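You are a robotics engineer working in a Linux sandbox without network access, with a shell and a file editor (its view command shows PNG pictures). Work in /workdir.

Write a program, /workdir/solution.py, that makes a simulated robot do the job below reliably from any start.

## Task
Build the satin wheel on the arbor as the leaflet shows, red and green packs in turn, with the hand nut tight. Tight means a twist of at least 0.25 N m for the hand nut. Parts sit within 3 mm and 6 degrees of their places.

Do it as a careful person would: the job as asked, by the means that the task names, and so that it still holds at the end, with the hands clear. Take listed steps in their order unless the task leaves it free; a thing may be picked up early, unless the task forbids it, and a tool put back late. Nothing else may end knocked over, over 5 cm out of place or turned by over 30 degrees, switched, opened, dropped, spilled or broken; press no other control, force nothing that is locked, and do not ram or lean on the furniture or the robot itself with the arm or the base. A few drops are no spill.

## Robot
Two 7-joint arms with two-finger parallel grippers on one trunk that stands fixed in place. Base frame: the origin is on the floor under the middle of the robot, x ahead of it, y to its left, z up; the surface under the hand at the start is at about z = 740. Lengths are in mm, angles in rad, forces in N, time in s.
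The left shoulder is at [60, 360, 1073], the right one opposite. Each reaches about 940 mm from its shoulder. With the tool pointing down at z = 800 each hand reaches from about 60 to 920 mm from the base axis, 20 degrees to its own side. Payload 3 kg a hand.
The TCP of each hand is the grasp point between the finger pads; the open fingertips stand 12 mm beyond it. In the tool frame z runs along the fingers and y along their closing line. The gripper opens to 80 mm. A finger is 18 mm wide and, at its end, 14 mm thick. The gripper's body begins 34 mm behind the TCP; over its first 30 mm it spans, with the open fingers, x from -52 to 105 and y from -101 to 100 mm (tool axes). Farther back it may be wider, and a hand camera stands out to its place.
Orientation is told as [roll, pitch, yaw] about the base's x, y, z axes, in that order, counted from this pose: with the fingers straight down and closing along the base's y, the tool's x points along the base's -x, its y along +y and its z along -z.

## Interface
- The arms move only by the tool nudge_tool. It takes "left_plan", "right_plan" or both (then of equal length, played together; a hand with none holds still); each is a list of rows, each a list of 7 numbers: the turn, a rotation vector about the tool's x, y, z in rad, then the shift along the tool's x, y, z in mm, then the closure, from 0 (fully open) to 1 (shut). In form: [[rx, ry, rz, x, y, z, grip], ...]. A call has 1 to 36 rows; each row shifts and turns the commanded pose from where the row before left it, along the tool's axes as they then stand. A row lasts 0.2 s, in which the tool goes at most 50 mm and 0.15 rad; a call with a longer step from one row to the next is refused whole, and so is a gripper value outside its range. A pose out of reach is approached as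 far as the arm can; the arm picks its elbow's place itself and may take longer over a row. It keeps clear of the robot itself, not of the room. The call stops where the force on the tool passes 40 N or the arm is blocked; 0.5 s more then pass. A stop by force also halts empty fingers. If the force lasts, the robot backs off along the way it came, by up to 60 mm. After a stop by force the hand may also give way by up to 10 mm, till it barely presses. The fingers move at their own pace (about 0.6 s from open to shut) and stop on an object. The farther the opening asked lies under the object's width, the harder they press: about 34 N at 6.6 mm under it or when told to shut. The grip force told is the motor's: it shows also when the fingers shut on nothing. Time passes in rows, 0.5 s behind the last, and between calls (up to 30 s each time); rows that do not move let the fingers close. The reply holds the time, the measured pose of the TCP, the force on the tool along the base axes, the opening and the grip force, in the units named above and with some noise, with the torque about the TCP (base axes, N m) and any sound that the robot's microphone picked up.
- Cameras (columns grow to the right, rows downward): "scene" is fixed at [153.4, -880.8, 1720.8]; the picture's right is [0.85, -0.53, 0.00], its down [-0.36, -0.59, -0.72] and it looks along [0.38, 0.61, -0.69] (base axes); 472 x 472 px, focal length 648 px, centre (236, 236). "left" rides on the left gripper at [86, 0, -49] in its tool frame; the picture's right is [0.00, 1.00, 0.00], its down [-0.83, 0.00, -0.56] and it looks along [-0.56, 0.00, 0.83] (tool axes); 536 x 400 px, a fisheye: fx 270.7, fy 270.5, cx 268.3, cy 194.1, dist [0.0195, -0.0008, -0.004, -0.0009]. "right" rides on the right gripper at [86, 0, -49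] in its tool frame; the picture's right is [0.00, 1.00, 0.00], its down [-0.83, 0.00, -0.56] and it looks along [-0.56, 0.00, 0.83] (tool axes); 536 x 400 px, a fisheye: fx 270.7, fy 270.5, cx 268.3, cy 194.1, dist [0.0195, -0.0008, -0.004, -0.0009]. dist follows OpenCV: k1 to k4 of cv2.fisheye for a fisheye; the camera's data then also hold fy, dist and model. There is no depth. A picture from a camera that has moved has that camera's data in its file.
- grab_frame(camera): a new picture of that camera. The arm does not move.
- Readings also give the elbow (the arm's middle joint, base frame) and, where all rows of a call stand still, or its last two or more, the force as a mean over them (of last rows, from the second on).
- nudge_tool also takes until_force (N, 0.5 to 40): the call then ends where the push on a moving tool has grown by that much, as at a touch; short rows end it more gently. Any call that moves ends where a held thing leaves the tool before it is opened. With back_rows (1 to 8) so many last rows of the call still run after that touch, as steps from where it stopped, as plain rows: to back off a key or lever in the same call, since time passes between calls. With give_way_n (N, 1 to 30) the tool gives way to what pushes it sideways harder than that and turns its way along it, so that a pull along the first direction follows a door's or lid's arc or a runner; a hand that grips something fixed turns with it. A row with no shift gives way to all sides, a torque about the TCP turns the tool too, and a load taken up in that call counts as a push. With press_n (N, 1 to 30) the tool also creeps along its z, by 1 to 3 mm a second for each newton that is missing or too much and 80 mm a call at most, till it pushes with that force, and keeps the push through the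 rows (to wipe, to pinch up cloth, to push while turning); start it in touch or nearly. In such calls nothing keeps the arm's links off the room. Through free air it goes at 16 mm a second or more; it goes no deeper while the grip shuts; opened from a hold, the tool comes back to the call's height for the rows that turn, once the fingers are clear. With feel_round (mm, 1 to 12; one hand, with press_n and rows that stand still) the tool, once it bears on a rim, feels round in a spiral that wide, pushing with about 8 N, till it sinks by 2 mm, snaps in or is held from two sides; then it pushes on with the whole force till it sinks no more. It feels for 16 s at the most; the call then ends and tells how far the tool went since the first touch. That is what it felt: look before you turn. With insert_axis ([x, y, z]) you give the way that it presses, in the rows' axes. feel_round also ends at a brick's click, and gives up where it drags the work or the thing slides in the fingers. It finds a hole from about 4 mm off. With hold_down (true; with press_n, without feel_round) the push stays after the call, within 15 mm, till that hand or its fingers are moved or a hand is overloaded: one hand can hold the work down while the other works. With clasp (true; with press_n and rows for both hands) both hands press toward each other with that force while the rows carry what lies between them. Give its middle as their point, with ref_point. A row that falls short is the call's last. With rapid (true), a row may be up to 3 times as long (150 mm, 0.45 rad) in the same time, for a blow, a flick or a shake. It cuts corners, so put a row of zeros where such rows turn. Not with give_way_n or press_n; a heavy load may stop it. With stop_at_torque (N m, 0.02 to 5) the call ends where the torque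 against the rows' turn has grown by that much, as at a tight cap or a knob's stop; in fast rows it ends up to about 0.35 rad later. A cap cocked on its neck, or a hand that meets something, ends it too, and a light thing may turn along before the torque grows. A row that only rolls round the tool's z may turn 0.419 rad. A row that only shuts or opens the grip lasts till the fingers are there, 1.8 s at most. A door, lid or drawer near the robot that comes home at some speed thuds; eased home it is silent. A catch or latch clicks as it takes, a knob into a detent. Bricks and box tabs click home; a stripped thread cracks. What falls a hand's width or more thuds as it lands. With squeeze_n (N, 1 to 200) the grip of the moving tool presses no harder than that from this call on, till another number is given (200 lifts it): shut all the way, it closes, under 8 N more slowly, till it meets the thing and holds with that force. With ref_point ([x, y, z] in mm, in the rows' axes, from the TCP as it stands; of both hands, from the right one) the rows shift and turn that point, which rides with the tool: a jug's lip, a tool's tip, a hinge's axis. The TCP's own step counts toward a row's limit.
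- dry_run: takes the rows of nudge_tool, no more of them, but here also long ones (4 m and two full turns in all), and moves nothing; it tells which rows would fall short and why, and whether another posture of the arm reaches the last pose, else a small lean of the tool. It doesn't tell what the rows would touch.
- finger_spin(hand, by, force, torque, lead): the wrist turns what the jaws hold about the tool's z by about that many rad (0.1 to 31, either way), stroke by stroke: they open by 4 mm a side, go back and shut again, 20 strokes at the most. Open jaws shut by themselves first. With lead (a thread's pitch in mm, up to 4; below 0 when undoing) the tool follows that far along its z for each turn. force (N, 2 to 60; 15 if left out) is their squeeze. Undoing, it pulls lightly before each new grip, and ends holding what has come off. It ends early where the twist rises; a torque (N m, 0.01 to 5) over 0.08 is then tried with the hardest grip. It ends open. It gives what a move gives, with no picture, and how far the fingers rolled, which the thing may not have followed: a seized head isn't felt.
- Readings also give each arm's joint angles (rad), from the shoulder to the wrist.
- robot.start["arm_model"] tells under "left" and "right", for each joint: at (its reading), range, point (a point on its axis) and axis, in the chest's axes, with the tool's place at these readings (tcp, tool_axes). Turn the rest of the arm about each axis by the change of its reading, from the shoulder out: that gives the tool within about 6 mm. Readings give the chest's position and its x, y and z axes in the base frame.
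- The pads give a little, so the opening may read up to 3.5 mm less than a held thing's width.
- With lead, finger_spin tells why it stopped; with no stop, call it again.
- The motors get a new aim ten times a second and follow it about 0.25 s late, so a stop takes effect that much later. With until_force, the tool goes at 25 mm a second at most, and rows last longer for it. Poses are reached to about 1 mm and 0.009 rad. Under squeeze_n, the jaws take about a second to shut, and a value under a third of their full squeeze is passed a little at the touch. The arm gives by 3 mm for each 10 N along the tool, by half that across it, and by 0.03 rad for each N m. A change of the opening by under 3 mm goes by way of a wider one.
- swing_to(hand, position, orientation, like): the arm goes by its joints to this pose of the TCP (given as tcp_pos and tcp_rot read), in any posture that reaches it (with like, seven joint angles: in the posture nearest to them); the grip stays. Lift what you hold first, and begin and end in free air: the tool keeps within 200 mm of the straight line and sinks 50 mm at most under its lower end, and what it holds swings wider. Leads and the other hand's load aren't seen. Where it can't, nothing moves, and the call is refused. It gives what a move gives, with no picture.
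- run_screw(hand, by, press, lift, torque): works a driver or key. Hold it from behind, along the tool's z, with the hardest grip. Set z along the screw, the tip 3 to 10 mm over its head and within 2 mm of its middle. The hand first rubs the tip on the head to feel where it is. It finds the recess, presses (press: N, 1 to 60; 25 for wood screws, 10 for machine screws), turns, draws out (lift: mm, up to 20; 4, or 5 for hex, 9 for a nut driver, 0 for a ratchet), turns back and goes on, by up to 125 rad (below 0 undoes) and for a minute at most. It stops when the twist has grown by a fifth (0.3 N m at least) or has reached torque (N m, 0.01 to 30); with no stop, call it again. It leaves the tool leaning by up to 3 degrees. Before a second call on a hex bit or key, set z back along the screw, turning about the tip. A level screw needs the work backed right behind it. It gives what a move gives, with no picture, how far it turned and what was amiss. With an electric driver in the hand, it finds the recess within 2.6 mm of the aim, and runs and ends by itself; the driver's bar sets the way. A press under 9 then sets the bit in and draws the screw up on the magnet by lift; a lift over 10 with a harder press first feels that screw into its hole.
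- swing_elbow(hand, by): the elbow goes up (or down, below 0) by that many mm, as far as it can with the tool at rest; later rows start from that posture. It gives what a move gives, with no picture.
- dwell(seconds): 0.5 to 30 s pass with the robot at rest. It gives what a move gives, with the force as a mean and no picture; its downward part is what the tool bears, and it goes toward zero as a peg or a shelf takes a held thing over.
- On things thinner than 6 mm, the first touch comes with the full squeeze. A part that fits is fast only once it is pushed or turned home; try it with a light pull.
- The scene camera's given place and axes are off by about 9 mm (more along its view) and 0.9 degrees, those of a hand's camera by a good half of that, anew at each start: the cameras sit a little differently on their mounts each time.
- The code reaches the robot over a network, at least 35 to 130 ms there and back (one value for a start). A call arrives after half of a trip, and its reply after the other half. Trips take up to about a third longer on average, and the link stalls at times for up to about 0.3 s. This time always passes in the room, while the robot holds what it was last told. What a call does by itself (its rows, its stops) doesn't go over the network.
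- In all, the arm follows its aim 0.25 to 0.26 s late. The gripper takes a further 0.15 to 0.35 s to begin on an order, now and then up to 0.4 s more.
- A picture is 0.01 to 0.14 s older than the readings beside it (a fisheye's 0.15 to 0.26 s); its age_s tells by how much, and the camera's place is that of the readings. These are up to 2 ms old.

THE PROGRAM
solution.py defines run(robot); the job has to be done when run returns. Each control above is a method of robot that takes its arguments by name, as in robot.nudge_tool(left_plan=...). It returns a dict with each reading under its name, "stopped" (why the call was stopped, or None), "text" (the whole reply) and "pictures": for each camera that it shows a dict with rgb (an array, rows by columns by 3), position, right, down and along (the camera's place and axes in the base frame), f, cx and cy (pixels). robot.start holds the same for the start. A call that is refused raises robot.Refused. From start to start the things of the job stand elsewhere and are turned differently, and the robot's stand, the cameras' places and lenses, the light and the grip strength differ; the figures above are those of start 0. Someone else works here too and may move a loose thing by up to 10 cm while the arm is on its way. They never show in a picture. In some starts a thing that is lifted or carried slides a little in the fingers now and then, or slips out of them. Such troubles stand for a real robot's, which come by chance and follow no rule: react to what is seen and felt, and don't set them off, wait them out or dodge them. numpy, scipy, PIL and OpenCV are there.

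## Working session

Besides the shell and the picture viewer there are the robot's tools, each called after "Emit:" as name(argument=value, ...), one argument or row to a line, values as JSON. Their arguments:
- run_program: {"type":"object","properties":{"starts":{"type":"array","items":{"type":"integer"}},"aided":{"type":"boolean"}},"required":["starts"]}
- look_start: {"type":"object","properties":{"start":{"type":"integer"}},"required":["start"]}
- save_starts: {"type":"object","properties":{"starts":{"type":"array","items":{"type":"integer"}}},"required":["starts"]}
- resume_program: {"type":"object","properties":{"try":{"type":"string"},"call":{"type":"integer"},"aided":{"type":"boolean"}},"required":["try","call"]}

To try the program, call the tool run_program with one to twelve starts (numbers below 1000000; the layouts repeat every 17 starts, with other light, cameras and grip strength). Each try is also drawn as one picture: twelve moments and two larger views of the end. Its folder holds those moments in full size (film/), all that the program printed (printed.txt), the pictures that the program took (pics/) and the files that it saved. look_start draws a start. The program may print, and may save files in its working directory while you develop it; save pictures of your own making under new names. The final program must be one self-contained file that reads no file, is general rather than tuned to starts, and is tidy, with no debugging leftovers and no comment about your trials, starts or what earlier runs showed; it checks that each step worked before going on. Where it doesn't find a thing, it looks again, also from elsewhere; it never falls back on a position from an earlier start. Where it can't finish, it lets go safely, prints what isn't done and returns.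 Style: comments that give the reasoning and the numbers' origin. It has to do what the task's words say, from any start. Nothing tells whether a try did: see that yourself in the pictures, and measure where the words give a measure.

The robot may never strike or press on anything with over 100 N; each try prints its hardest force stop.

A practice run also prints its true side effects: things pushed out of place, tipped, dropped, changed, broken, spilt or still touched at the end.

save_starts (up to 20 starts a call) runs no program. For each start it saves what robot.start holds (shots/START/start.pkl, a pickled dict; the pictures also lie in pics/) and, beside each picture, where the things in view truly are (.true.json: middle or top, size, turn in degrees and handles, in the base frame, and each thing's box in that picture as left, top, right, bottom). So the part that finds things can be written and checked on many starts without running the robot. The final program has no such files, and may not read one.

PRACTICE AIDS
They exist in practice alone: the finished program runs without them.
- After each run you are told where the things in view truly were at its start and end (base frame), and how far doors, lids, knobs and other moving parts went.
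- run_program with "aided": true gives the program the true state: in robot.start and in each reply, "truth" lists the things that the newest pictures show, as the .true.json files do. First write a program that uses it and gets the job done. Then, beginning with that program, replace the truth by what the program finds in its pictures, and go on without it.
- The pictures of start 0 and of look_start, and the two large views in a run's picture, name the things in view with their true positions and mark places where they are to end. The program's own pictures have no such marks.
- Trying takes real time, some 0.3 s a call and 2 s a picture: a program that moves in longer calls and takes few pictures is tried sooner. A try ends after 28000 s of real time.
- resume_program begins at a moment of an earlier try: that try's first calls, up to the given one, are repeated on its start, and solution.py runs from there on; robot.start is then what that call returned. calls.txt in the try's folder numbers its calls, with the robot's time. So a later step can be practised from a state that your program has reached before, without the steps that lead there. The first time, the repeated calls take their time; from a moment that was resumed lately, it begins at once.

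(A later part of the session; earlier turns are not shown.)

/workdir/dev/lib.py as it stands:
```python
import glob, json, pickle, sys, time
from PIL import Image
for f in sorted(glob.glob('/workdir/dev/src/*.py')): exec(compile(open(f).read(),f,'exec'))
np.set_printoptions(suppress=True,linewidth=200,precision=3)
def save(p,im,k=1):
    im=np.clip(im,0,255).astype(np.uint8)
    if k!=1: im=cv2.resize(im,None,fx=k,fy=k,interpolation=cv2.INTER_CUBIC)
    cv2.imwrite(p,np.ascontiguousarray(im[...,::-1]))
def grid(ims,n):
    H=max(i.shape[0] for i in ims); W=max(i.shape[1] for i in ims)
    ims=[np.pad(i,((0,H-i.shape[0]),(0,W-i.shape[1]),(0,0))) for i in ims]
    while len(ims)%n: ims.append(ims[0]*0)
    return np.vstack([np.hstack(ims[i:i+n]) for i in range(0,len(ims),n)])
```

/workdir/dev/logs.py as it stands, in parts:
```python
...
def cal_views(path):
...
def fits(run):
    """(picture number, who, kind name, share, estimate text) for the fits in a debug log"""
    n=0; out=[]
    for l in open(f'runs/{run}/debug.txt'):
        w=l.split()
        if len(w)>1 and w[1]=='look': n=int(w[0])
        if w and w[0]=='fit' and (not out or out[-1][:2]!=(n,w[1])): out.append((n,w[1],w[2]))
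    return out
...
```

```bash
cd /workdir; cat dev/src/50_arm.py dev/src/60_plan.py
```

```text
# ----------------------------------------------------------------------------
# The arms
# ----------------------------------------------------------------------------

# Link lengths, from the arm model in robot.start: shoulder to elbow, elbow to wrist, the
# forearm's axis against that chord, the wrist's offset, and from there to the TCP.
UPPER_ARM, FOREARM, FOREARM_KINK, WRIST_OFFSET, HAND_LENGTH = 326.6, 392.8, 12.1 * DEG, 88.0, 207.0
ROW_SHIFT, ROW_TURN, MOST_ROWS = 45.0, 0.14, 36  # just inside nudge_tool's limits
STILL = 3  # rows at rest after which a picture and the readings agree
BODY_SKIN = np.vstack([solid.skin(16 if solid.rounded else 8) for solid in BODY])
WRIST_SKIN = 75 * unit(Solid(np.eye(4), (1, 1, 1)).skin(0.5))  # a ball round the wrist's joints
Posture = collections.namedtuple("Posture", "slack bend skew roll wrist")


class Setback(Exception):
    """A step has not gone as planned."""


def tool_at(x, y, z, yaw):
    return shift(x, y, z) @ turn(z=yaw) @ FINGERS_DOWN


def tilt_and_yaw(tool):
    """The tool's attitude as a yaw about the vertical, then a tilt (a rotation vector)."""
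    axis = np.array([tool[1, 2], -tool[0, 2], 0.0])
    tilt = unit(axis) * math.atan2(np.linalg.norm(axis), -tool[2, 2])
    return tilt, heading(turn(*-tilt) @ tool @ FINGERS_DOWN)


@functools.lru_cache(None)
def finger_skin(opening):
    return np.vstack([solid.skin(6) for solid in finger_solids(opening)])


class Link:
    """The line to the robot. It keeps the newest readings, which cover both arms."""

    def __init__(self, robot):
        self.robot, self.readings = robot, robot.start

    def ask(self, control, **arguments):
        try:
            return getattr(self.robot, control)(**arguments)
        except self.robot.Refused as refusal:
            raise Setback(f"{control} was refused: {refusal}") from None

    def do(self, control, **arguments):
        """Call a control that moves. Returns why it stopped early, if it did."""
        self.readings = self.ask(control, **arguments)
        return self.readings["stopped"]


class Load(Part):
    """A part in the fingers: its pose in the tool's frame, and the tool's pose when it took it."""

    def __init__(self, kind, pose, width, origin):
        super().__init__(kind, pose)
        self.width, self.origin = width, origin


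class Arm:
    def __init__(self, link, name):
        self.link, self.name, self.side = link, name, 1 if name == "left" else -1
        model = link.readings["arm_model"][name]
        self.shoulder = np.add(model["point"][0], link.readings["chest position"])
        self.roll_range = model["range"][6]
        self.rest_pose = tool_at(460, self.side * 520, 1050, 0)  # out of the other arm's way
        self.closure, self.load = 0.0, None
        self.barred = []  # poses that the robot has said it cannot reach
        picture = link.readings["pictures"][name]
        self.camera = Camera(picture, self.pose)
        self.first_view = View(picture, self.camera, self.pose, self.opening)

    def reading(self, what):
        return self.link.readings[f"{self.name}_{what}"]

    @property
    def pose(self):
        pose = shift(*self.reading("tcp_pos"))
        pose[:3, :3] = Rotation.from_euler("xyz", self.reading("tcp_rot")).as_matrix()
        return pose @ FINGERS_DOWN

    @property
    def opening(self):
        return self.reading("grip_width")

    def posture(self, tool):
        """With the elbow up: the reach left over, the wrist's bend and skew, joint 7, and the wrist's place."""
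        down = tool[:3, 2]
        root = tool[:3, 3] - HAND_LENGTH * down - self.shoulder
        forearm = unit(root)
        # With a nearly straight wrist the forearm tells little about the way the wrist faces;
        # the robot then keeps it facing outward and moves the elbow instead.
        outward = 0.7 * unit(root * [1, 1, 0]) + 0.3 * UP * (down @ unit(root * [1, 1, 0]))
        for _ in range(3):
            out = forearm + outward
            out = unit(out - (out @ down) * down)
            line = root - WRIST_OFFSET * out
            span = max(100.0, math.sqrt(line @ line))
            line = line / span
            dip = FOREARM_KINK + math.acos(min(1.0, (FOREARM ** 2 + span ** 2 - UPPER_ARM ** 2) / (2 * FOREARM * span)))
            forearm = line * math.cos(dip) - unit(UP - line[2] * line) * math.sin(dip)
        ahead, along = forearm @ out, forearm @ down
        roll, middle = self.side * math.atan2(-out @ tool[:3, 1], -out @ tool[:3, 0]), sum(self.roll_range) / 2
        return Posture(UPPER_ARM + FOREARM - span, math.atan2(ahead, along),
                       math.sqrt(max(0.0, 1 - ahead ** 2 - along ** 2)), wrap(roll - middle),
                       self.shoulder + span * line)

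    def strain(self, tool):
        """How awkward a pose is; a tilt of 20 degrees counts 1. Infinite for one out of easy reach."""
        if tool[2, 2] > -math.cos(66 * DEG):
            return math.inf
        slack, bend, skew, roll, _ = self.posture(tool)
        stop = (self.roll_range[1] - self.roll_range[0]) / 2
        if (slack < 5 or not -0.15 < bend < 2.5 or skew > 0.25 or not 0.15 - stop < roll < stop - 0.3
                or any(apart(tool, pose) < 25 and askew(tool, pose) < 0.2 for pose in self.barred)):
            return math.inf
        return lean(tool) / (20 * DEG) + 0.5 * ramp(-slack, -45, -5) + 0.5 * ramp(abs(roll), 1.0, stop)

    def drawn_in(self, tool):
        """The pose, moved toward the shoulder if the arm would have to stretch for it."""
        while self.posture(tool).slack < 5:
            tool = shift(*(3 * unit((self.shoulder - tool[:3, 3]) * [1, 1, 0]))) @ tool
        return tool

    def skin(self, tool, opening):
        """Points on the fingers, the rest of the hand and the wrist, with the tool at that pose."""
        return np.vstack([apply(tool, finger_skin(round(opening))), apply(tool, BODY_SKIN),
                          self.posture(tool).wrist + WRIST_SKIN])

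    def line(self, start, goal, stride=ROW_SHIFT):
        """The poses, one for each row, of a straight move that turns the way joint 7 can."""
        (tilt0, yaw0), (tilt1, yaw1) = tilt_and_yaw(start), tilt_and_yaw(goal)
        rolled = self.side * (self.posture(goal).roll - self.posture(start).roll)
        swing = rolled + wrap(yaw1 - yaw0 - rolled)
        turned = math.hypot(swing, np.linalg.norm(tilt1 - tilt0))
        count = math.ceil(max(apart(start, goal), turned * ROW_SHIFT / ROW_TURN, 0.01) / stride)
        return [shift(*(start[:3, 3] + share * (goal[:3, 3] - start[:3, 3])))
                @ turn(*(tilt0 + share * (tilt1 - tilt0))) @ turn(z=yaw0 + share * swing) @ FINGERS_DOWN
                for share in np.arange(1, count + 1) / count]

    def path(self, goals, stride=ROW_SHIFT):
        """Lines from here through the goals, with a row at rest in each corner so that none is cut."""
        poses = [self.pose]
        for goal in goals:
            poses += self.line(poses[-1], goal, stride) + [goal]
        return poses[1:-1]

    def rows(self, poses):
        return [[float(v) for v in np.roll(between(a, b), 3)] + [self.closure]
                for a, b in zip([self.pose] + poses, poses)]

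    def can_follow(self, goals):
        rows = self.rows(self.path(goals, 4 * ROW_SHIFT))
        return "fall short" not in self.link.ask("dry_run", **{f"{self.name}_plan": rows})["text"]

    def play(self, poses, rest=0, **options):
        """Go through the poses and stand still for some rows. Returns why it stopped early, if it did."""
        rows = self.rows(poses) + [[0.0] * 6 + [self.closure]] * rest
        for first in range(0, len(rows), MOST_ROWS):
            stopped = self.link.do("nudge_tool", **{f"{self.name}_plan": rows[first:first + MOST_ROWS]}, **options)
            self.check_grip()
            if stopped:
                return stopped
        return None

    def check_grip(self):
        """The pads give by up to 3.5 mm, so a grip that reads 5 mm off holds something else or nothing."""
        if self.load and abs(self.opening - self.load.width) > 5:
            name, self.load.width = self.load.kind.name, self.opening
            if self.opening < 3:
                self.load = None
            raise Setback(f"the {name} is not held as it should be")

    def go(self, *goals, stride=ROW_SHIFT, rest=0):
        """Move through free air, and make sure of having arrived."""
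        stopped = self.play(self.path(goals, stride), rest)
        if stopped or apart(self.pose, goals[-1]) > 5 or askew(self.pose, goals[-1]) > 0.06:
            raise Setback(f"the {self.name} arm did not arrive: {stopped or 'out of reach'}")

    def feel(self, goal, force, stride=5.0):
        """Move slowly until that force is met. Returns how far the tool stays above the goal."""
        self.play(self.path([goal], stride), until_force=force)
        return self.pose[2, 3] - goal[2, 3]

    def settle(self, goal):
        """A move ends up to 1 mm off; a few corrections bring that down to about a third."""
        for _ in range(4):
            if np.linalg.norm(goal[:2, 3] - self.pose[:2, 3]) < 0.35:
                break
            self.go(goal, rest=1)

    def aim_fingers(self, opening):
        """The opening that the fingers take during the next move."""
        self.closure = float(np.clip(1 - opening / FULL_OPENING, 0, 1))

    def set_opening(self, opening):
        self.aim_fingers(opening)
        self.play([], 1)

    def look(self):
        picture = self.link.ask("grab_frame", camera=self.name)["pictures"][self.name]
        return View(picture, self.camera, self.pose, self.opening)


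# ----------------------------------------------------------------------------
# The bench, and the choice of arm, grasp and place
# ----------------------------------------------------------------------------

ORDER = [FLANGE, HUB] + 4 * [RED] + 4 * [GREEN] + [FLANGE, COLLAR, NUT]  # the leaflet's steps 2 to 8
PACK_RADIUS = Hub.CHAMBER - Pack.HEAD.middle[0]  # from the axis to a mounted pack's origin
PALM_STOP = TABLE_Z + STUD_Z - 28  # lower than this, the palm (34 mm behind the TCP) nears the stud
WHEEL = Solid.cylinder(PACK_RADIUS + 30, SHOULDER_Z + 10, SHOULDER_Z + 50)  # the room that the packs will take
LET_GO = 7.0  # the fingers open this much to let go; between mounted packs there is no room for more
HOVER = 60.0  # a part is looked at with the tool this far above its grasp


class Bench:
    """What is known of the table: the fixtures, the wheel so far and the loose parts."""

    def __init__(self):
        self.arbor = self.leaflet = self.hub = None
        self.racks, self.loose, self.rings = [], [], []
        self.packs = {}  # the mounted ones' kinds, by the hub's slot; red in the even slots

    def slot(self, k):
        return self.hub.pose @ turn(z=k * Hub.period) @ shift(PACK_RADIUS)

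    @property
    def wheel_turn(self):
        """The angle from the plate's first side to slot 0."""
        return heading(inverse(self.arbor) @ self.hub.pose)

    @property
    def next_seat(self):
        """The pose of the next ring on the stack."""
        return raised(self.arbor, SHOULDER_Z + sum(ring.kind.height for ring in self.rings))

    def fixtures(self):
        """The solids of all that is not loose."""
        solids = [solid for ring in self.rings for solid in ring.solids]
        for k, kind in self.packs.items():
            solids += placed(kind.solids, self.slot(k))
        for shape, pose in ((ARBOR, self.arbor), (LEAFLET, self.leaflet)):
            solids += [] if pose is None else placed(shape, pose)
        return solids

    def blockers(self, but=None):
        """The solids that can hide a part."""
        return self.fixtures() + [solid for part in self.loose if part is not but for solid in part.solids]

    def obstacles(self, but=None):
        return self.blockers(but) + [RACK.at(pose) for pose in self.racks]


class Place:
    """Where a part can be brought. For a pack's seat: the slot, and the wheel's turn that brings it there."""

    def __init__(self, pose, cost=0.0, slot=None, wheel_turn=0.0, solids=()):
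        self.pose, self.cost, self.slot, self.wheel_turn, self.solids = pose, cost, slot, wheel_turn, list(solids)


Plan = collections.namedtuple("Plan", "part arm grasp opening place mounting")


def seats(bench, kind):
    """The places at which the next part can go on the arbor."""
    if isinstance(kind, Ring):
        return [Place(bench.next_seat @ yaw) for yaw in yaws(8)]  # the hub's slots then suit the plate
    slots = range(kind is GREEN, 8, 2)
    places = []
    for k in slots:
        # If this slot is taken, a free one can be turned here; the others may all be full then.
        free = min((j for j in slots if j not in bench.packs), key=lambda j: abs(wrap(k - j, 8)))
        angle = wrap(k - free, 8) * Hub.period
        others = [solid for j in range(8) if j != k for solid in placed(Pack.solids, bench.slot(j))]
        places.append(Place(bench.slot(k), abs(angle), free, angle, others))
    return places


def free_spots(bench, part, count=5):
    """Bare spots on the table between the robot and the arbor, the easiest for both arms first."""
    solids = bench.obstacles(part) + [WHEEL.at(bench.arbor)]
    spots = lattice(np.arange(bench.arbor[0, 3] - 280, 700, 30), np.arange(-420, 421, 30), TABLE_Z).reshape(-1, 3)
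    gap = np.min([solid.distance(spots + z * UP) for solid in solids for z in (5, 70)], axis=0)
    chosen = []
    for k in np.argsort(np.abs(spots[:, 1]) + spots[:, 0] - 4 * np.minimum(gap, 110)):
        if gap[k] > 60 and all(np.linalg.norm(spots[k] - spot) > 80 for spot in chosen):
            chosen.append(spots[k])
    return chosen[:count]


def set_downs(bench, arms, part):
    """The places on the table at which a part can stand upright, to be taken anew.

    Those are best where either arm can take it, above all the one nearer to the arbor.
    """
    arms = sorted(arms, key=lambda arm: np.linalg.norm(arm.shoulder - bench.arbor[:3, 3]))
    plain = [grasp.pose for grasp in part.kind.grasps(True) if lean(grasp.pose) < DEG][::3]
    places = []
    for rank, spot in enumerate(free_spots(bench, part)):
        for yaw in yaws(12):
            pose = shift(*spot) @ yaw
            cost = 0.2 * rank + sum(weight * min(2, *(arm.strain(pose @ grasp) for grasp in plain))
                                    for weight, arm in zip((1.0, 0.4), arms))
            places += [Place(pose @ end, cost) for end in part.kind.ends]
    return places


def tool_for(kind, pose, grasp, mounting):
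    """The tool's pose when it lets go of a part. A ring slides down the rest of the shaft by itself."""
    tool = pose @ grasp
    if mounting and isinstance(kind, Ring):
        return at_height(tool, max(tool[2, 3] + 1, PALM_STOP))
    return tool


def tightness(arm, tool, opening, solids):
    """The cost of having little room on the way straight down to a pose; infinite for none."""
    skin = arm.skin(tool, opening)
    fingers = len(finger_skin(round(opening)))
    if min(skin[:fingers, 2].min() - 1, skin[fingers:, 2].min() - 3.5) < TABLE_Z:
        return math.inf
    least = math.inf
    for z in (0, 30, 60, 90):
        least = min(least, room(skin + z * UP, solids, 10))
        if least < 1.5:
            return math.inf
    return 1.5 * ramp(-least, -7.5, -1.5)


def picks(arms, parts, mounting):
    """Strain, part, arm and grasp for each way in which an arm reaches a part, the easiest first."""
    found = []
    for part in parts:
        lowest = part.lowest
        for grasp in part.kind.grasps(mounting):
            tool = part.pose @ grasp.pose
            # The fingertips stay 1.5 mm above whatever the part lies on.
            tips = apply(tool, finger_skin(round(grasp.width)))[:, 2].min()
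            tool = raised(tool, max(0.0, lowest + 1.5 - tips))
            for arm in arms:
                strain = arm.strain(tool) + (grasp.width > part.kind.width)  # a pack's ends give less hold
                if strain < math.inf and arm.strain(raised(tool, HOVER)) < math.inf:
                    found.append((strain, part, arm, Grasp(inverse(part.pose) @ tool, grasp.width)))
    return sorted(found, key=lambda pick: pick[0])


def hemmed_in(bench, arms, part):
    """Whether the finished wheel would leave no easy way to take the part."""
    wheel = [WHEEL.at(bench.arbor)]
    if apart(part.pose, bench.arbor) > 170:
        return False
    if room(part.skin * [1, 1, 0] + wheel[0].middle * UP, wheel) < 4:
        return True
    return not any(strain + tightness(arm, part.pose @ grasp.pose, grasp.width + 10, bench.obstacles() + wheel) < 2
                   for strain, _, arm, grasp in picks(arms, [part], False) if strain < 2)


def best_plan(bench, arms, parts, mounting):
    """The cheapest way to bring one of the parts to its seat, or else to where it is easier to take."""
    kind, solids = parts[0].kind, bench.obstacles()
    places = seats(bench, kind) if mounting else set_downs(bench, arms, parts[0])
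    best, bound = None, math.inf
    for cost, part, arm, grasp in picks(arms, parts, mounting):
        if cost >= bound:
            break
        # A wide opening forgives errors, a narrow one fits between neighbours.
        extra, opening = min((tightness(arm, part.pose @ grasp.pose, grasp.width + play, solids), grasp.width + play)
                             for play in (10, 16))
        cost += extra
        if cost >= bound:
            continue
        tools = [(tool_for(kind, place.pose, grasp.pose, mounting), place) for place in places]
        for total, tool, place in sorted(((cost + place.cost + arm.strain(tool), tool, place) for tool, place in tools),
                                         key=lambda option: option[0]):
            if total >= bound:
                break
            if (arm.strain(raised(tool, HOVER)) < math.inf
                    and tightness(arm, tool, grasp.width + LET_GO, solids + place.solids) < math.inf):
                best, bound = Plan(part, arm, grasp, opening, place, mounting), total
    return best
```

```bash
cd /workdir; cat dev/src/80_job.py
```

```text
# ----------------------------------------------------------------------------
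# The job
# ----------------------------------------------------------------------------

# Tool poses (x, y toward the arm's own side, yaw in degrees) from which each hand's camera sees its
# half of the table from 270 mm up; the second set looks from other sides, behind and under things.
SURVEYS = [((480, 130, 0), (720, 130, 0), (740, 430, 0), (480, 430, 0)),
           ((480, 60, -150), (640, 130, -100), (760, 160, -140), (720, 420, -170), (600, 380, 70), (420, 380, 0))]
SURVEY_Z = TABLE_Z + 270
# Views round the arbor for calibration: yaw, pitch, how far short of the axis, and height.
ROUND_THE_ARBOR = ((90, 0, 0, 175), (0, 0, 45, 175), (0, 20, -20, 185), (-90, 0, 0, 175), (-180, 0, -20, 175))
TIGHT, PITCH = 0.4, 1.75  # N m, with a margin over the task's 0.25; the pitch of an M12 thread
MOST_STEPS = 14  # moves and setbacks allowed for one part


class Job:
    def __init__(self, robot):
        self.link = Link(robot)
        self.arms = [Arm(self.link, "left"), Arm(self.link, "right")]
        self.bench = Bench()
        self.todo = list(ORDER)
        self.setbacks, self.in_doubt = 0, False

    # Moving about

    def travel(self, arm, tool, above=0.0):
        """Bring the tool over a pose, with the other arm out of the way."""
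        for other in self.arms:
            if other is not arm and apart(other.pose, other.rest_pose) > 20:
                self.route(other, other.rest_pose)
        self.route(arm, tool, above)

    def route(self, arm, tool, above=0.0):
        """Up, across and down, and no higher than is needed: what slips should not fall far."""
        start, goal, solids = arm.pose, raised(tool, above), self.bench.obstacles()
        opening = max(arm.opening, FULL_OPENING * (1 - arm.closure))
        load = arm.load.skin if arm.load else np.zeros((1, 3))
        for z in np.arange(min(start[2, 3], goal[2, 3]), TABLE_Z + 400, 20):
            corners = [pose if pose[2, 3] >= z else arm.drawn_in(at_height(pose, z)) for pose in (start, goal)]
            if all(room(np.vstack([arm.skin(pose, opening), apply(pose, load)]), solids) > 18
                   for pose in corners + arm.line(*corners)):
                if arm.can_follow(corners + [goal, tool]):
                    return arm.go(*corners, goal, rest=STILL)
                break
        arm.barred.append(tool)
        raise Setback(f"the {arm.name} arm has no free way")

    # Looking

    def survey(self, count):
        views = []
        for arm in self.arms:
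            arm.aim_fingers(FULL_OPENING)
            for x, y, yaw in SURVEYS[count % len(SURVEYS)]:
                self.travel(arm, tool_at(x, arm.side * y, SURVEY_Z, arm.side * yaw * DEG))
                views.append(arm.look())
        return views

    def look_round_arbor(self, arm, poses=ROUND_THE_ARBOR):
        outward = unit((self.bench.arbor[:3, 3] - arm.shoulder) * [1, 1, 0])
        views = []
        for yaw, pitch, short, z in poses:
            tool = (shift(*self.bench.arbor[:2, 3], TABLE_Z + z)
                    @ turn(z=math.atan2(outward[1], outward[0]) + arm.side * yaw * DEG)
                    @ shift(-short) @ turn(y=pitch * DEG) @ FINGERS_DOWN)
            self.travel(arm, arm.drawn_in(tool))
            views.append(arm.look())
        return views

    def get_bearings(self):
        """Find the arbor, calibrate both cameras on it, and find the rest."""
        bench, views = self.bench, [arm.first_view for arm in self.arms]
        for count in range(len(SURVEYS)):
            views += self.survey(count)
            bench.arbor, bench.leaflet = find_arbor(views), find_leaflet(views)
            if bench.arbor is not None and bench.leaflet is not None:
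                break
        if bench.arbor is None:
            raise Setback("the arbor was not found")
        found = []
        for arm in self.arms[::-1]:
            close = self.look_round_arbor(arm)
            arbor, share = calibrate(close, bench.arbor)
            if share < 0.7:
                raise Setback(f"the {arm.name} camera does not see the arbor as it should")
            # Views from farther off then pin down the way that the camera points.
            far = [view for view in views if view.camera is arm.camera and apart(view.pose, arbor) < 420]
            found.append(calibrate(close + far, arbor)[0])
            views += close
        bench.arbor = found[0] @ step(between(*found) / 2)
        self.take_stock(views)

    def take_stock(self, views):
        bench, leaflet = self.bench, find_leaflet(views)
        bench.leaflet = bench.leaflet if leaflet is None else leaflet
        bench.racks = find_racks(views)
        bench.loose = find_parts(views, bench.fixtures(), self.todo)

    def read_wheel(self, views, held=()):
        """Bring the wheel's turn up to date: the slots give it within 45 degrees, the packs' colours the rest."""
        bench = self.bench
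        blockers = [solid for solid in bench.fixtures() if solid.middle[2] > bench.hub.middle[2] + 1
                    or solid.extent[2] > HUB.height] + list(held)
        hub = Part(HUB, bench.hub.pose)
        turn_hub(hub, views, blockers)
        if refine(hub, views, blockers, (0.3, 0.3, 0, 0, 0, 0.1), (6, 4, 3, 2, 2)) < HUB.sure:
            raise Setback("the hub's slots are not seen")

        def agreement(pose):
            total = 0.0
            for (k, kind), view in itertools.product(bench.packs.items(), views):
                top = apply(pose @ turn(z=k * Hub.period), lattice(np.arange(42, 75, 4), [0], Pack.height)[:, 0])
                pixels = view.project(top)
                seen = view.usable(pixels) & ~hidden(view.eye, top, blockers)
                total += (seen * (sample(view.likeness(kind.colour), pixels) - 0.7)).clip(None, 0).mean()
            return total

        ways = [hub.pose @ turn(z=k * Hub.period) for k in range(8)]
        best = max(ways, key=lambda pose: agreement(pose) + 0.3 * (pose is ways[0]))
        bench.hub.pose = shift(*best[:2, 3], bench.hub.pose[2, 3]) @ turn(z=heading(best))

    def find_on_arbor(self, kind, seat, views):
        """The part, if the pictures show one on that seat or stuck on the way down to it."""
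        for z in range(0, 45, 8):
            part = Part(kind, raised(seat, z))
            if kind is HUB:
                turn_hub(part, views, self.bench.fixtures())
            if refine(part, views, self.bench.fixtures(), ON_THE_ARBOR) > kind.sure:
                return part
        return None

    def check_mounted(self, views, slots):
        """Whether the next part is on its seat now. One that is stuck above it counts as loose."""
        bench, kind = self.bench, self.todo[0]
        if isinstance(kind, Pack):
            self.read_wheel(views)
        for k in slots if isinstance(kind, Pack) else [None]:
            seat = bench.next_seat if k is None else bench.slot(k)
            part = self.find_on_arbor(kind, seat, views)
            if part and apart(part.pose, seat) > 2.5:
                bench.loose.append(part)
            elif part:
                if k is None:
                    bench.rings.append(Part(kind, seat @ turn(z=wrap(heading(part.pose) - heading(seat), Hub.period))))
                    bench.hub = bench.rings[-1] if kind is HUB else bench.hub
                else:
                    bench.packs[k] = kind
                self.todo.pop(0)
                return True
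        return False

    def check_load(self, arm, view):
        """Follow a slide in the fingers. One picture tells depth poorly, so a pose that fits is kept."""
        load, tool = arm.load, arm.pose
        kept = Part(load.kind, tool @ load.pose)
        best, pose = refine(kept, [view], [], IN_THE_FINGERS / 10, (3, 2), tool) + 0.1, kept.pose
        for z, pitch in ((0, 0), (5, 0), (2, 0.2), (2, -0.2)):
            part = Part(load.kind, tool @ shift(z=z) @ turn(y=pitch) @ load.pose)
            share = refine(part, [view], [], IN_THE_FINGERS, FROM_CLOSE, tool)
            if share > best:
                best, pose = share, part.pose
        if best < load.kind.sure:
            raise Setback(f"the {load.kind.name} has shifted in the fingers")
        load.pose = inverse(tool) @ pose

    # Handling

    def take(self, plan):
        """Look at the part from close by, grip it and lift it. False if the look calls for a new plan."""
        arm, part, grasp = plan.arm, plan.part, plan.grasp
        arm.aim_fingers(plan.opening)
        self.travel(arm, part.pose @ grasp.pose, HOVER)
        expected = part.pose
        if refine(part, [arm.look()], self.bench.blockers(part), ON_ITS_FLOOR, FROM_CLOSE) < part.kind.sure:
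            raise Setback(f"the {part.kind.name} is not where it was seen")
        if apart(expected, part.pose) > 4:
            return False
        tool = part.pose @ grasp.pose
        if arm.feel(tool, 10) > 3:
            raise Setback(f"something is in the way to the {part.kind.name}")
        # Shutting centres the part between the pads and squares it to them; the other errors stay.
        error = between(tool, arm.pose) * [1, 0, 1, 0, 1, 0]
        arm.set_opening(0)
        arm.load = Load(part.kind, inverse(grasp.pose @ step(error)), grasp.width, tool)
        self.bench.loose.remove(part)
        arm.check_grip()
        arm.go(raised(tool, HOVER / 2), stride=10)
        return True

    def let_go(self, arm, play, rise=HOVER):
        width, arm.load = arm.load.width, None
        arm.set_opening(width + play)
        arm.go(arm.drawn_in(raised(arm.pose, rise)), rest=STILL)

    def put_down(self, arm, pose):
        """Stand the load on the table."""
        kind = arm.load.kind
        self.travel(arm, pose @ inverse(arm.load.pose), HOVER / 2)
        self.check_load(arm, arm.look())
        tool = pose @ inverse(arm.load.pose)
        if arm.feel(raised(tool, -0.5), 6) > 3:
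            raise Setback(f"the {kind.name} does not come down on the table")
        self.let_go(arm, 16)
        self.bench.loose.append(Part(kind, pose).right_way_up())

    def put_back(self, arm):
        """After a setback: what the hand still holds goes back to where it came from."""
        if arm.load:
            origin = arm.load.origin
            self.travel(arm, origin, HOVER / 2)
            arm.feel(origin, 6)
            self.let_go(arm, 10)
        elif arm.pose[2, 3] < SURVEY_Z - 100:
            arm.set_opening(max(arm.opening, FULL_OPENING * (1 - arm.closure)))
            arm.go(arm.drawn_in(raised(arm.pose, HOVER)))

    def thread(self, arm, end, mouth):
        """Lower the load to the tool pose end. That far above it, it meets the shaft or the slot."""
        if arm.feel(raised(end, mouth + 3), 8) > 2:
            return False
        arm.settle(raised(end, mouth + 3))
        # Slowly at first, as a stop takes effect 0.25 s late.
        if arm.feel(raised(end, mouth - 5), 8, stride=1.5) > 2:
            down = arm.pose[2, :3] * -1
            arm.play([], 2, press_n=10, feel_round=3, insert_axis=[float(v) for v in down])
            if arm.pose[2, 3] > end[2, 3] + mouth - 5:
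                return False
            end = shift(*arm.pose[:2, 3] - end[:2, 3]) @ end
        return arm.pose[2, 3] < end[2, 3] + 1 or arm.feel(end, 10) < 2

    def mount(self, arm, place):
        """Put the load on its seat; a second and a third go each begin with a new look."""
        bench, kind = self.bench, arm.load.kind
        is_pack = isinstance(kind, Pack)

        def seat():
            return bench.slot(place.slot) if is_pack else place.pose

        # The underside has to clear the hub's top, or the stud's.
        clear = (bench.hub.pose[2, 3] + HUB.height if is_pack else TABLE_Z + STUD_Z) + 12 - seat()[2, 3]
        for _ in range(3):
            self.travel(arm, seat() @ inverse(arm.load.pose), clear) if _ == 0 else arm.go(
                raised(seat() @ inverse(arm.load.pose), clear), rest=STILL)
            view = arm.look()
            self.check_load(arm, view)
            if is_pack:
                self.read_wheel([view], placed(arm.load.solids, arm.pose))
            tool = seat() @ inverse(arm.load.pose)
            if kind is NUT:
                return self.screw_on(arm, tool)
            end = tool_for(kind, seat(), inverse(arm.load.pose), True)
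            guide = bench.hub.pose[2, 3] + HUB.height if is_pack else TABLE_Z + SHAFT_Z
            arm.go(raised(tool, clear))
            if self.thread(arm, end, guide - seat()[2, 3] - (end[2, 3] - tool[2, 3])):
                self.let_go(arm, LET_GO, TABLE_Z + 175 - arm.pose[2, 3])
                if not self.check_mounted([arm.look()], [place.slot]):
                    raise Setback(f"the {kind.name} is not seen on its seat")
                return
            arm.go(at_height(arm.pose, tool[2, 3] + clear))
        raise Setback(f"the {kind.name} does not go on")

    def screw_on(self, arm, tool):
        """Set the nut on the stud and run it down until it is tight."""
        axis = at_height(self.bench.arbor, tool[2, 3]) @ turn(z=tilt_and_yaw(tool)[1] - heading(self.bench.arbor))
        axis = axis @ FINGERS_DOWN
        if apart(axis, tool) > 2 or askew(axis, tool) > 3 * DEG:
            raise Setback("the hand nut is not held along the tool's axis")
        start = TABLE_Z + STUD_Z - self.bench.next_seat[2, 3]
        arm.go(raised(axis, start + 3))
        arm.settle(raised(axis, start + 3))
        arm.feel(raised(axis, start - 8), 5, stride=1.5)
        arm.load = None
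        for _ in range(6):
            stopped = self.link.do("finger_spin", hand=arm.name, by=31, lead=PITCH, torque=TIGHT)
            arm.aim_fingers(arm.opening)
            if stopped:
                break
        arm.go(at_height(arm.pose, TABLE_Z + 195), rest=STILL)
        if not (stopped and "torque" in stopped and self.check_mounted([arm.look()], [])):
            raise Setback("the hand nut is not tight")

    def turn_wheel(self, angle):
        """Turn the wheel by one of its packs, which the fingers hold loosely."""
        bench, grasp = self.bench, RED.grasps(True)[len(SLIGHT) // 2].pose
        options = []
        for arm, k in itertools.product(self.arms, bench.packs):
            for part in {wrap(angle)} if abs(angle) < 135 * DEG else {-math.pi / 2, math.pi / 2}:
                arc = [bench.hub.pose @ turn(z=k * Hub.period + share * part) @ shift(PACK_RADIUS) @ grasp
                       for share in np.linspace(0, 1, math.ceil(abs(part) / 0.1) + 1)]
                options.append((max(arm.strain(tool) for tool in arc), arm, arc, part))
        strain, arm, arc, part = min(options, key=lambda option: option[0])
        if strain == math.inf:
            raise Setback("no pack can be reached to turn the wheel by")
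        arm.aim_fingers(Pack.width + LET_GO)
        self.travel(arm, arc[0], HOVER)
        if arm.feel(arc[0], 8) > 3:
            raise Setback("the fingers do not go down between the packs")
        arm.set_opening(Pack.width + 1)
        stopped = arm.play(arc[1:], until_force=15)
        arm.set_opening(Pack.width + LET_GO)
        bench.hub.pose = bench.hub.pose @ turn(z=wrap(tilt_and_yaw(arm.pose)[1] - tilt_and_yaw(arc[0])[1]))
        arm.go(arm.drawn_in(at_height(arm.pose, TABLE_Z + 175)), rest=STILL)
        self.read_wheel([arm.look()])
        if stopped:
            raise Setback("the wheel does not turn freely")

    # The steps

    def advance(self):
        """Do the next thing that brings the job on."""
        bench, kind = self.bench, self.todo[0]
        askance = wrap(bench.wheel_turn, math.pi / 2) if bench.packs else 0.0
        if kind is FLANGE and abs(askance) > 2.5 * DEG:
            return self.turn_wheel(-askance)  # on the leaflet, the red packs point to the plate's sides
        parts, plan = [part for part in bench.loose if part.kind is kind], None
        if not parts:
            raise Setback(f"no {kind.name} is seen")
        if not bench.packs:
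            # What the packs would cover is used first, or else moved out before they go in.
            for part in bench.loose:
                if plan is None and (part.kind is kind or kind is RED) and hemmed_in(bench, self.arms, part):
                    plan = (part.kind is kind and best_plan(bench, self.arms, [part], True)
                            or best_plan(bench, self.arms, [part], False))
        plan = plan or best_plan(bench, self.arms, parts, True) or best_plan(bench, self.arms, parts, False)
        if plan is None:
            raise Setback(f"there is no way to take the {kind.name}")
        if plan.place.wheel_turn:
            self.turn_wheel(plan.place.wheel_turn)
        elif self.take(plan):
            if plan.mounting:
                self.mount(plan.arm, plan.place)
            else:
                self.put_down(plan.arm, plan.place.pose)

    def look_again(self):
        """After a setback: empty the hands, see how far the wheel has got, and find the loose parts anew."""
        bench, kind = self.bench, self.todo[0]
        for arm in self.arms:
            self.put_back(arm)
        views = self.survey(0)
        if self.setbacks % 2 == 0:
            views += self.survey(1)
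        nearer = min(self.arms, key=lambda arm: np.linalg.norm(arm.shoulder - bench.arbor[:3, 3]))
        close = self.look_round_arbor(nearer, ROUND_THE_ARBOR[::3])
        bench.loose = []
        if kind is not NUT:
            self.check_mounted(close, [k for k in range(kind is GREEN, 8, 2) if k not in bench.packs])
        stuck = bench.loose
        self.take_stock(views + close)
        bench.loose += stuck

    def build(self):
        self.get_bearings()
        while self.todo:
            left, self.setbacks = len(self.todo), 0
            for _ in range(MOST_STEPS):
                try:
                    if self.in_doubt:
                        self.look_again()
                        self.in_doubt = False
                    else:
                        self.advance()
                except Setback as setback:
                    print(f"Setback: {setback}.")
                    self.setbacks, self.in_doubt = self.setbacks + 1, True
                if len(self.todo) < left:
                    break
            else:
                raise Setback(f"the {self.todo[0].name} could not be mounted")

    def withdraw(self):
        """Leave both hands empty, open and clear of the work."""
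        for arm in sorted(self.arms, key=lambda arm: arm.pose[2, 3]):
            try:
                self.put_back(arm)
                arm.aim_fingers(FULL_OPENING)
                self.route(arm, arm.rest_pose)
            except Setback as setback:
                print(f"While withdrawing: {setback}.")


def run(robot):
    job = Job(robot)
    try:
        job.build()
        print("The wheel is built and the hand nut is tight.")
    except Setback as setback:
        print(f"Stopped, as {setback}. Not mounted: {', '.join(kind.name for kind in job.todo)}.")
    job.withdraw()
```

```bash
cd /workdir; cat dev/harness.py dev/logs.py; cat dev/t15.py; cat dev/t18.py; cat dev/layouts.py
```

```text
# ======== development harness (not part of the final program) ========
import pickle, time, os, traceback
_TXT=open('debug.txt','w')
def dbg(*a): print(*a,file=_TXT,flush=True)
def _pack(r):
    r=dict(r)
    if r.get('pictures'):
        r['pictures']={k:dict(p,rgb=cv2.imencode('.png',np.asarray(p['rgb']))[1]) for k,p in r['pictures'].items()}
    return r
def _unpack(r):
    r=dict(r)
    if r.get('pictures'):
        r['pictures']={k:dict(p,rgb=cv2.imdecode(p['rgb'],1)) for k,p in r['pictures'].items()}
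    return r
def _read(path):
    out=[]
    with open(path,'rb') as f:
        while True:
            try: out.append(pickle.load(f))
            except EOFError: return out
class Recorder:
    def __init__(self,robot,old=()):
        self.real=robot; self.Refused=robot.Refused; self.old=list(old); self.f=open('rec.pkl','wb'); self.n=0
        self.start=_unpack(self.old.pop(0)[2]) if self.old else robot.start
        pickle.dump(('start',{},_pack(self.start)),self.f); self.truth=self.start.get('truth')
    def __getattr__(self,control):
        def call(**k):
            t0=time.time()
            if self.old:
                c,_,r=self.old.pop(0); assert c==control,(self.n,c,control); r=_unpack(r)
            else: r=getattr(self.real,control)(**k)
            self.n+=1; pickle.dump((control,k,_pack(r)),self.f); self.f.flush()
            h=k.get('hand') or k.get('camera') or ('left' if 'left_plan' in k else 'right')
            extra=[l for l in r['text'].split('\n') if l and not l.startswith(('left_','right_','chest','clock'))]
            if control=='grab_frame': self.truth=r.get('truth'); dbg(self.n,'look',h)
            elif control=='dry_run':
                if 'fall short' in r['text']: dbg(self.n,'dry',h,r['text'][:400])
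            else: dbg(self.n,control[:5],h[0],r['clock'],len(k.get(h+'_plan',[])),r[h+'_tcp_pos'],r[h+'_tcp_rot'],'F',r[h+'_wrist_force'],'w',r[h+'_grip_width'],{a:b for a,b in k.items() if 'plan' not in a} or '',extra or '')
            return r
        return call
_setback=Setback.__init__
def _sb(self,*a): dbg('SETBACK',*a,[f.name for f in traceback.extract_stack()[-6:-1]]); Exception.__init__(self,*a)
Setback.__init__=_sb
_NAMES={'wheel flange':'flange','slotted hub':'hub','red fleece pack':'red pack','green fleece pack':'green pack','brass collar':'brass collar','hand nut':'hand nut'}
_REC=[]
def _vs(part):
    T=[t for t in (_REC[0].truth or []) if _NAMES.get(t['name'])==part.kind.name]
    out=f"{part.middle.round(1)} yaw {heading(part.pose)/DEG:.1f} lean {lean(part.pose)/DEG:.1f}"
    if T:
        t=min(T,key=lambda t:np.linalg.norm(part.middle-t['centre'])); out+=f" ERR {(part.middle-t['centre']).round(1)} dyaw {wrap(heading(part.pose)/DEG-t['yaw'],part.kind.period/DEG) if part.kind.period else 0:.1f} tilt {t['tilt']}"
    return out
_refine=refine
def refine(part,views,blockers,spread,*a,**k):
    p0=part.pose; r=_refine(part,views,blockers,spread,*a,**k); who=traceback.extract_stack()[-2].name
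    if who!='identify': dbg('   fit',who,part.kind.name,round(float(r),2),'moved',(between(p0,part.pose)*[1,1,1,57.3,57.3,57.3]).round(1),_vs(part))
    return r
_take=Job.take
def _tk(self,plan):
    dbg('PLAN',plan.part.kind.name,plan.part.middle.round(),plan.arm.name,'mount' if plan.mounting else 'restage',plan.place.pose[:3,3].round(),'slot',plan.place.slot,'w',plan.grasp.width,plan.opening,'tilt',round(lean(plan.part.pose@plan.grasp.pose)/DEG),round(lean(plan.place.pose@plan.grasp.pose)/DEG))
    return _take(self,plan)
Job.take=_tk
_tw=Job.turn_wheel
def _t(self,a): dbg('TURN',round(a/DEG,1)); return _tw(self,a)
Job.turn_wheel=_t
_ts=Job.take_stock
def _s(self,v):
    _ts(self,v); dbg('STOCK',[(p.kind.name[:3],*p.middle.round().astype(int).tolist(),round(lean(p.pose)/DEG)) for p in self.bench.loose],'racks',len(self.bench.racks))
Job.take_stock=_s
_run=run
def run(robot):
    np.set_printoptions(suppress=True)
    old=()
    if os.path.exists('/workdir/dev/resume.txt'):
        name,n=open('/workdir/dev/resume.txt').read().split(); old=_read(f'/workdir/runs/{name}/rec.pkl')[:int(n)+1]
    _REC.append(Recorder(robot,old)); _run(_REC[0])
exec(open('/workdir/dev/lib.py').read())
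def loadlog(path):
    L=pickle.load(open(path+'/log.pkl','rb')); cams={}; out=[]
    for d in L:
        if 'pic' not in d: continue
        if d['hand'] not in cams: cams[d['hand']]=Camera(d['pic'],d['tool'])
        v=View(d['pic'],cams[d['hand']],d['tool'],d['opening']); v.tag=d['tag']; v.hand=d['hand']; v.truth=d.get('truth'); v.q=d.get('q'); v.d=d
        out.append(v)
    return out,cams
def calibrated(path):
    A,cams=loadlog(path)
    P0=find_arbor([v for v in A if v.tag in('start','survey')])
    Ps=[]
    for h in cams:
        P,share=calibrate([v for v in A if v.tag=='cal' and v.hand==h],P0); Ps.append((P,share))
    return A,cams,Ps

NAMES={'wheel flange':FLANGE,'slotted hub':HUB,'red fleece pack':RED,'green fleece pack':GREEN,'brass collar':COLLAR,'hand nut':NUT}
def truths(V):
    T={}
    for v in V:
        for t in v.truth or []: T[(t['name'],tuple(t['centre']))]=t
    return list(T.values())
def compare(parts,T):
    out=[]; used=set()
    for t in T:
        if t['name'] not in NAMES: continue
        k=NAMES[t['name']]; c=[p for p in parts if p.kind is k]
        p=min(c,key=lambda p:np.linalg.norm(p.middle-t['centre'])) if c else None
        if p is None or np.linalg.norm(p.middle-t['centre'])>25: out.append(('MISSING',t['name'],t['centre'])); continue
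        used.add(id(p)); e=p.middle-t['centre']; dy=wrap(heading(p.pose)-t['yaw']*DEG,k.period)/DEG if k.period else 0; dt=lean(p.pose)/DEG-t['tilt']
        if abs(e).max()>1.6 or abs(dy)>3 or abs(dt)>3: out.append((k.name,t['centre'],e.round(1),round(dy,1),round(dt,1)))
    return out+[('EXTRA',p.kind.name,p.middle.round()) for p in parts if id(p) not in used]
def overlay(v,parts,k=2):
    im=cv2.resize(np.clip(v.rgb*1.25,0,255).astype(np.uint8),None,fx=k,fy=k,interpolation=cv2.INTER_CUBIC)
    for p in parts:
        for e in p.kind.edges(apply(inverse(p.pose),v.eye)):
            for q in v.project(apply(p.pose,e.points)): cv2.circle(im,tuple(int(x) for x in ((q+0.5)*k-0.5).round()),0 if k<3 else 1,(255,0,255) if e.colour else (0,255,255),-1)
    return im
def read_rec(path):
    out=[]
    with open(path+'/rec.pkl','rb') as f:
        while True:
            try: c,k,r=pickle.load(f)
            except EOFError: return out
            if r.get('pictures'): r['pictures']={h:dict(p,rgb=cv2.imdecode(p['rgb'],1)) for h,p in r['pictures'].items()}
            out.append((c,k,r))
class Replay:
    class Refused(Exception): pass
    def __init__(self,path): self.L=read_rec(path); self.start=self.L[0][2]; self.n=0; self.truths=[self.start.get('truth')]
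    def __getattr__(self,control):
        def call(**k):
            self.n+=1; c,_,r=self.L[self.n]; assert c==control,(self.n,c,control)
            if c=='grab_frame': self.truths.append(r.get('truth'))
            return r
        return call
def all_views(path):
    """every picture of a run as a View (cameras not yet calibrated)"""
    L=read_rec(path); R=type('R',(),dict(start=L[0][2],Refused=Exception))(); link=Link(R); arms={h:Arm(link,h) for h in('left','right')}; V=[]
    for a in arms.values(): v=a.first_view; v.n=0; v.hand=a.name; v.truth=L[0][2].get('truth'); V.append(v)
    for n,(c,k,r) in enumerate(L):
        if c=='grab_frame':
            a=arms[k['camera']]; v=View(r['pictures'][a.name],a.camera,a.pose,a.opening); v.n=n; v.hand=a.name; v.truth=r.get('truth'); V.append(v)
        elif c not in('start','dry_run'): link.readings=r
    return V,arms
def cal_views(path):
    import os
    V,arms=all_views(path); c=path+'/cal.pkl'
    if not os.path.exists(c):
        P0=find_arbor(V[:10]); out={}
        for h,close in (('right',V[10:15]),('left',V[15:20])):
            P,sh=calibrate(close,P0); P,sh2=calibrate(close+[v for v in V[:10] if v.hand==h and apart(v.pose,P)<420],P); out[h]=(arms[h].camera.mount,P,sh,sh2)
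        pickle.dump(out,open(c,'wb'))
    out=pickle.load(open(c,'rb'))
    for h in arms: arms[h].camera.mount=out[h][0]
    return V,arms,out['left'][1]@step(between(out['left'][1],out['right'][1])/2),out
def tpart(t):
    k=NAMES[t['name']]; return Part(k,shift(*t['centre'])@turn(z=t['yaw']*DEG)@shift(z=-k.height/2))
def fits(run):
    """(picture number, who, kind name, share, estimate text) for the fits in a debug log"""
    n=0; out=[]
    for l in open(f'runs/{run}/debug.txt'):
        w=l.split()
        if len(w)>1 and w[1]=='look': n=int(w[0])
        if w and w[0]=='fit' and (not out or out[-1][:2]!=(n,w[1])): out.append((n,w[1],w[2]))
    return out
def near_truth(v,name,dz):
    c=[t for t in v.truth if name in t['name'] and t['name'] in NAMES]
    return min(c,key=lambda t:np.linalg.norm(np.subtract(t['centre'],v.tool[:3,3]-[0,0,dz]))) if c else None
def crop(v,p,k=4,half=(45,110),draw=True,gain=1.5):
    c=v.project(p.middle); x0,y0=int(c[0]-half[0]),int(c[1]-half[1]); x0=max(0,x0); y0=min(max(0,y0),400-2*half[1])
    im=np.clip(255*(v.rgb[y0:y0+2*half[1],x0:x0+2*half[0]]/255*gain)**0.7,0,255).astype(np.uint8); im=cv2.resize(im,None,fx=k,fy=k,interpolation=cv2.INTER_CUBIC)
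    if draw:
        for e in p.kind.edges(apply(inverse(p.pose),v.eye)):
            s=Sighting(v,p.pose,e,[],2); good=s.points[np.abs(s.misses(p.pose))<1.2]
            for pts,col in ((e.points,(255,0,255)),(good,(0,255,255))):
                for q in v.project(apply(p.pose,pts)): cv2.circle(im,tuple(int(x) for x in ((q-[x0,y0]+0.5)*k-0.5).round()),1,col,-1)
    return im
exec(open('/workdir/dev/layouts.py').read())
def true_part(t):
    k=NAMES[t['name']]; c=t['centre']
    if not t['tilt']: return Part(k,shift(c[0],c[1],t['foot_top_z'][0])@turn(z=t['yaw']*DEG))
    R=turn(z=t['yaw']*DEG)@(turn(x=90*DEG) if t['tilt']>80 else turn(y=t['tilt']*DEG))
    return Part(k,shift(*c)@R@shift(z=-19.5))
ARB={0:(670,-20),1:(770,30),2:(720,-20),3:(670,-70),4:(670,130),5:(670,30),6:(670,80),7:(670,80),8:(670,-70),9:(720,-20),10:(670,30),11:(670,-70),12:(670,30),13:(720,80),14:(720,30),15:(670,30),16:(670,30)}
class FR:
    Refused=Exception
def world(n):
    r=FR(); r.start=pickle.load(open(f'shots/{n}/start.pkl','rb')); link=Link(r); arms=[Arm(link,'left'),Arm(link,'right')]
    T=layout(n); b=Bench(); b.arbor=shift(*ARB[n],740)
    L=[t for t in T if t['name']=='leaflet']
    b.leaflet=shift(*L[0]['centre'][:2],740)@turn(z=(L[0]['yaw']+90)*DEG)@shift(-96.5) if L else shift(ARB[n][0]+170,ARB[n][1],740)
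    b.racks=[shift(*t['centre'][:2],740)@turn(z=t['yaw']*DEG) for t in T if 'rack' in t['name']]
    b.loose=[true_part(t) for t in T if t['name'] in NAMES]
    return b,arms
if __name__=='__main__':
  for n in map(int,sys.argv[1:]):
    b,arms=world(n); out=[]; t0=time.time()
    for kind in ORDER:
        for _ in range(7):
            parts=[p for p in b.loose if p.kind is kind]
            if not parts: out.append('none'); break
            H=[p for p in b.loose if kind is RED and hemmed_in(b,arms,p)]
            if H: out.append('H')
            P=(H and (H[0].kind is kind and best_plan(b,arms,H[:1],True) or best_plan(b,arms,H[:1],False))) or best_plan(b,arms,parts,True) or best_plan(b,arms,parts,False)
            if P is None: out.append('FAIL '+kind.name+str(parts[0].middle.round())); b.loose.remove(parts[0]); break
            d=f"{P.part.kind.name[:2]}{P.arm.name[0].upper()}{lean(P.part.pose@P.grasp.pose)/DEG:.0f}"
            if not P.mounting:
                out.append(f"[{d}>{lean(P.place.pose@P.grasp.pose)/DEG:.0f} w{P.grasp.width:.0f}]"); b.loose.remove(P.part); b.loose.append(Part(P.part.kind,P.place.pose).right_way_up()); continue
            if P.place.wheel_turn: out.append(f'T{P.place.wheel_turn/DEG:.0f}'); b.hub.pose=b.hub.pose@turn(z=P.place.wheel_turn); continue
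            out.append(d); b.loose.remove(P.part)
            if isinstance(kind,Ring):
                b.rings.append(Part(kind,b.next_seat))
                if kind is HUB: b.hub=b.rings[-1]
            else: b.packs[P.place.slot]=kind
            break
    print(n,f'{time.time()-t0:.0f}s',' '.join(out),flush=True)
exec(open('dev/logs.py').read())
run='010_start5'; V,arms,P,out=cal_views('runs/'+run); B={v.n:v for v in V}
F=[f for f in fits(run) if f[1]=='check_load' and f[2] in('red','green')]
ims=[]
for n,who,name in (F[0],F[2],F[5]):
    v=B[n]; p=Part(RED if name=='red' else GREEN,v.tool@inverse(RED.grasps(True)[2].pose))
    ims+= [crop(v,p,draw=False,half=(45,120)),crop(v,p,half=(45,120))][::1]
save('viz/a.png',grid(ims[:2]+ims[2:3]+ims[4:],5))
exec(open('/workdir/dev/logs.py').read())
def layout(n):
    T={}
    for c in ('scene','left','right'):
        for t in json.load(open(f'/workdir/shots/{n}/pics/000_{c}.true.json'))['things']: T[(t['name'],tuple(t['centre']))]=t
    import os
    for r in glob.glob(f'/workdir/runs/006_start{n}/log.pkl'):
        for d in pickle.load(open(r,'rb')):
            for t in d.get('truth') or []: T[(t['name'],tuple(t['centre']))]=t
    return list(T.values())
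```

```bash
cd /workdir; cat dev/lib.py | head -40; cat > dev/t19.py <<'E'
exec(open('dev/logs.py').read())
ims=[]
for run in ('010_start5','010_start10'):
    V,arms,P,out=cal_views('runs/'+run); B={v.n:v for v in V}
    F=[f for f in fits(run) if f[2] in('red','green')]
    print(run,[(n,w[:5],k[0]) for n,w,k in F])
E
python3 dev/t19.py; grep -n "SETBACK" runs/010_start5/debug.txt | cut -c1-120
```

```text
import glob, json, pickle, sys, time
from PIL import Image
for f in sorted(glob.glob('/workdir/dev/src/*.py')): exec(compile(open(f).read(),f,'exec'))
np.set_printoptions(suppress=True,linewidth=200,precision=3)
def save(p,im,k=1):
    im=np.clip(im,0,255).astype(np.uint8)
    if k!=1: im=cv2.resize(im,None,fx=k,fy=k,interpolation=cv2.INTER_CUBIC)
    cv2.imwrite(p,np.ascontiguousarray(im[...,::-1]))
def grid(ims,n):
    H=max(i.shape[0] for i in ims); W=max(i.shape[1] for i in ims)
    ims=[np.pad(i,((0,H-i.shape[0]),(0,W-i.shape[1]),(0,0))) for i in ims]
    while len(ims)%n: ims.append(ims[0]*0)
    return np.vstack([np.hstack(ims[i:i+n]) for i in range(0,len(ims),n)])
010_start5 [(136, 'take', 'r'), (142, 'check', 'r'), (152, 'find_', 'r'), (155, 'take', 'r'), (161, 'check', 'r'), (169, 'find_', 'r'), (174, 'take', 'r'), (180, 'check', 'r'), (189, 'find_', 'r'), (194, 'take', 'r'), (201, 'check', 'r'), (212, 'find_', 'r'), (217, 'take', 'g'), (223, 'check', 'g'), (233, 'find_', 'g'), (238, 'take', 'g'), (244, 'check', 'g'), (283, 'find_', 'g'), (286, 'take', 'g'), (364, 'find_', 'g'), (367, 'take', 'g'), (373, 'check', 'g'), (412, 'find_', 'g'), (415, 'take', 'g'), (421, 'check', 'g'), (502, 'find_', 'g'), (505, 'take', 'g'), (541, 'find_', 'g'), (544, 'take', 'g'), (625, 'find_', 'g'), (628, 'take', 'g'), (634, 'check', 'g'), (673, 'find_', 'g')]
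010_start10 [(145, 'take', 'r'), (151, 'check', 'r'), (159, 'find_', 'r'), (162, 'take', 'r'), (168, 'check', 'r'), (179, 'find_', 'r'), (271, 'find_', 'r'), (274, 'take', 'r'), (280, 'check', 'r'), (291, 'find_', 'r'), (294, 'take', 'r'), (300, 'check', 'r'), (418, 'find_', 'r'), (508, 'find_', 'r')]
71:SETBACK the flange is not seen on its seat ['run', 'run', 'build', 'advance', 'mount']
272:SETBACK the green pack has shifted in the fingers ['run', 'build', 'advance', 'mount', 'check_load']
323:SETBACK the green pack is not where it was seen ['run', 'build', 'advance', '_tk', 'take']
410:SETBACK the green pack has shifted in the fingers ['run', 'build', 'advance', 'mount', 'check_load']
471:SETBACK the green pack has shifted in the fingers ['run', 'build', 'advance', 'mount', 'check_load']
550:SETBACK the green pack is not where it was seen ['run', 'build', 'advance', '_tk', 'take']
602:SETBACK the green pack is not held as it should be ['_tk', 'take', 'go', 'play', 'check_grip']
689:SETBACK the green pack has shifted in the fingers ['run', 'build', 'advance', 'mount', 'check_load']
736:SETBACK the green pack could not be mounted ['_run_code', '<module>', 'run', 'run', 'build']
```

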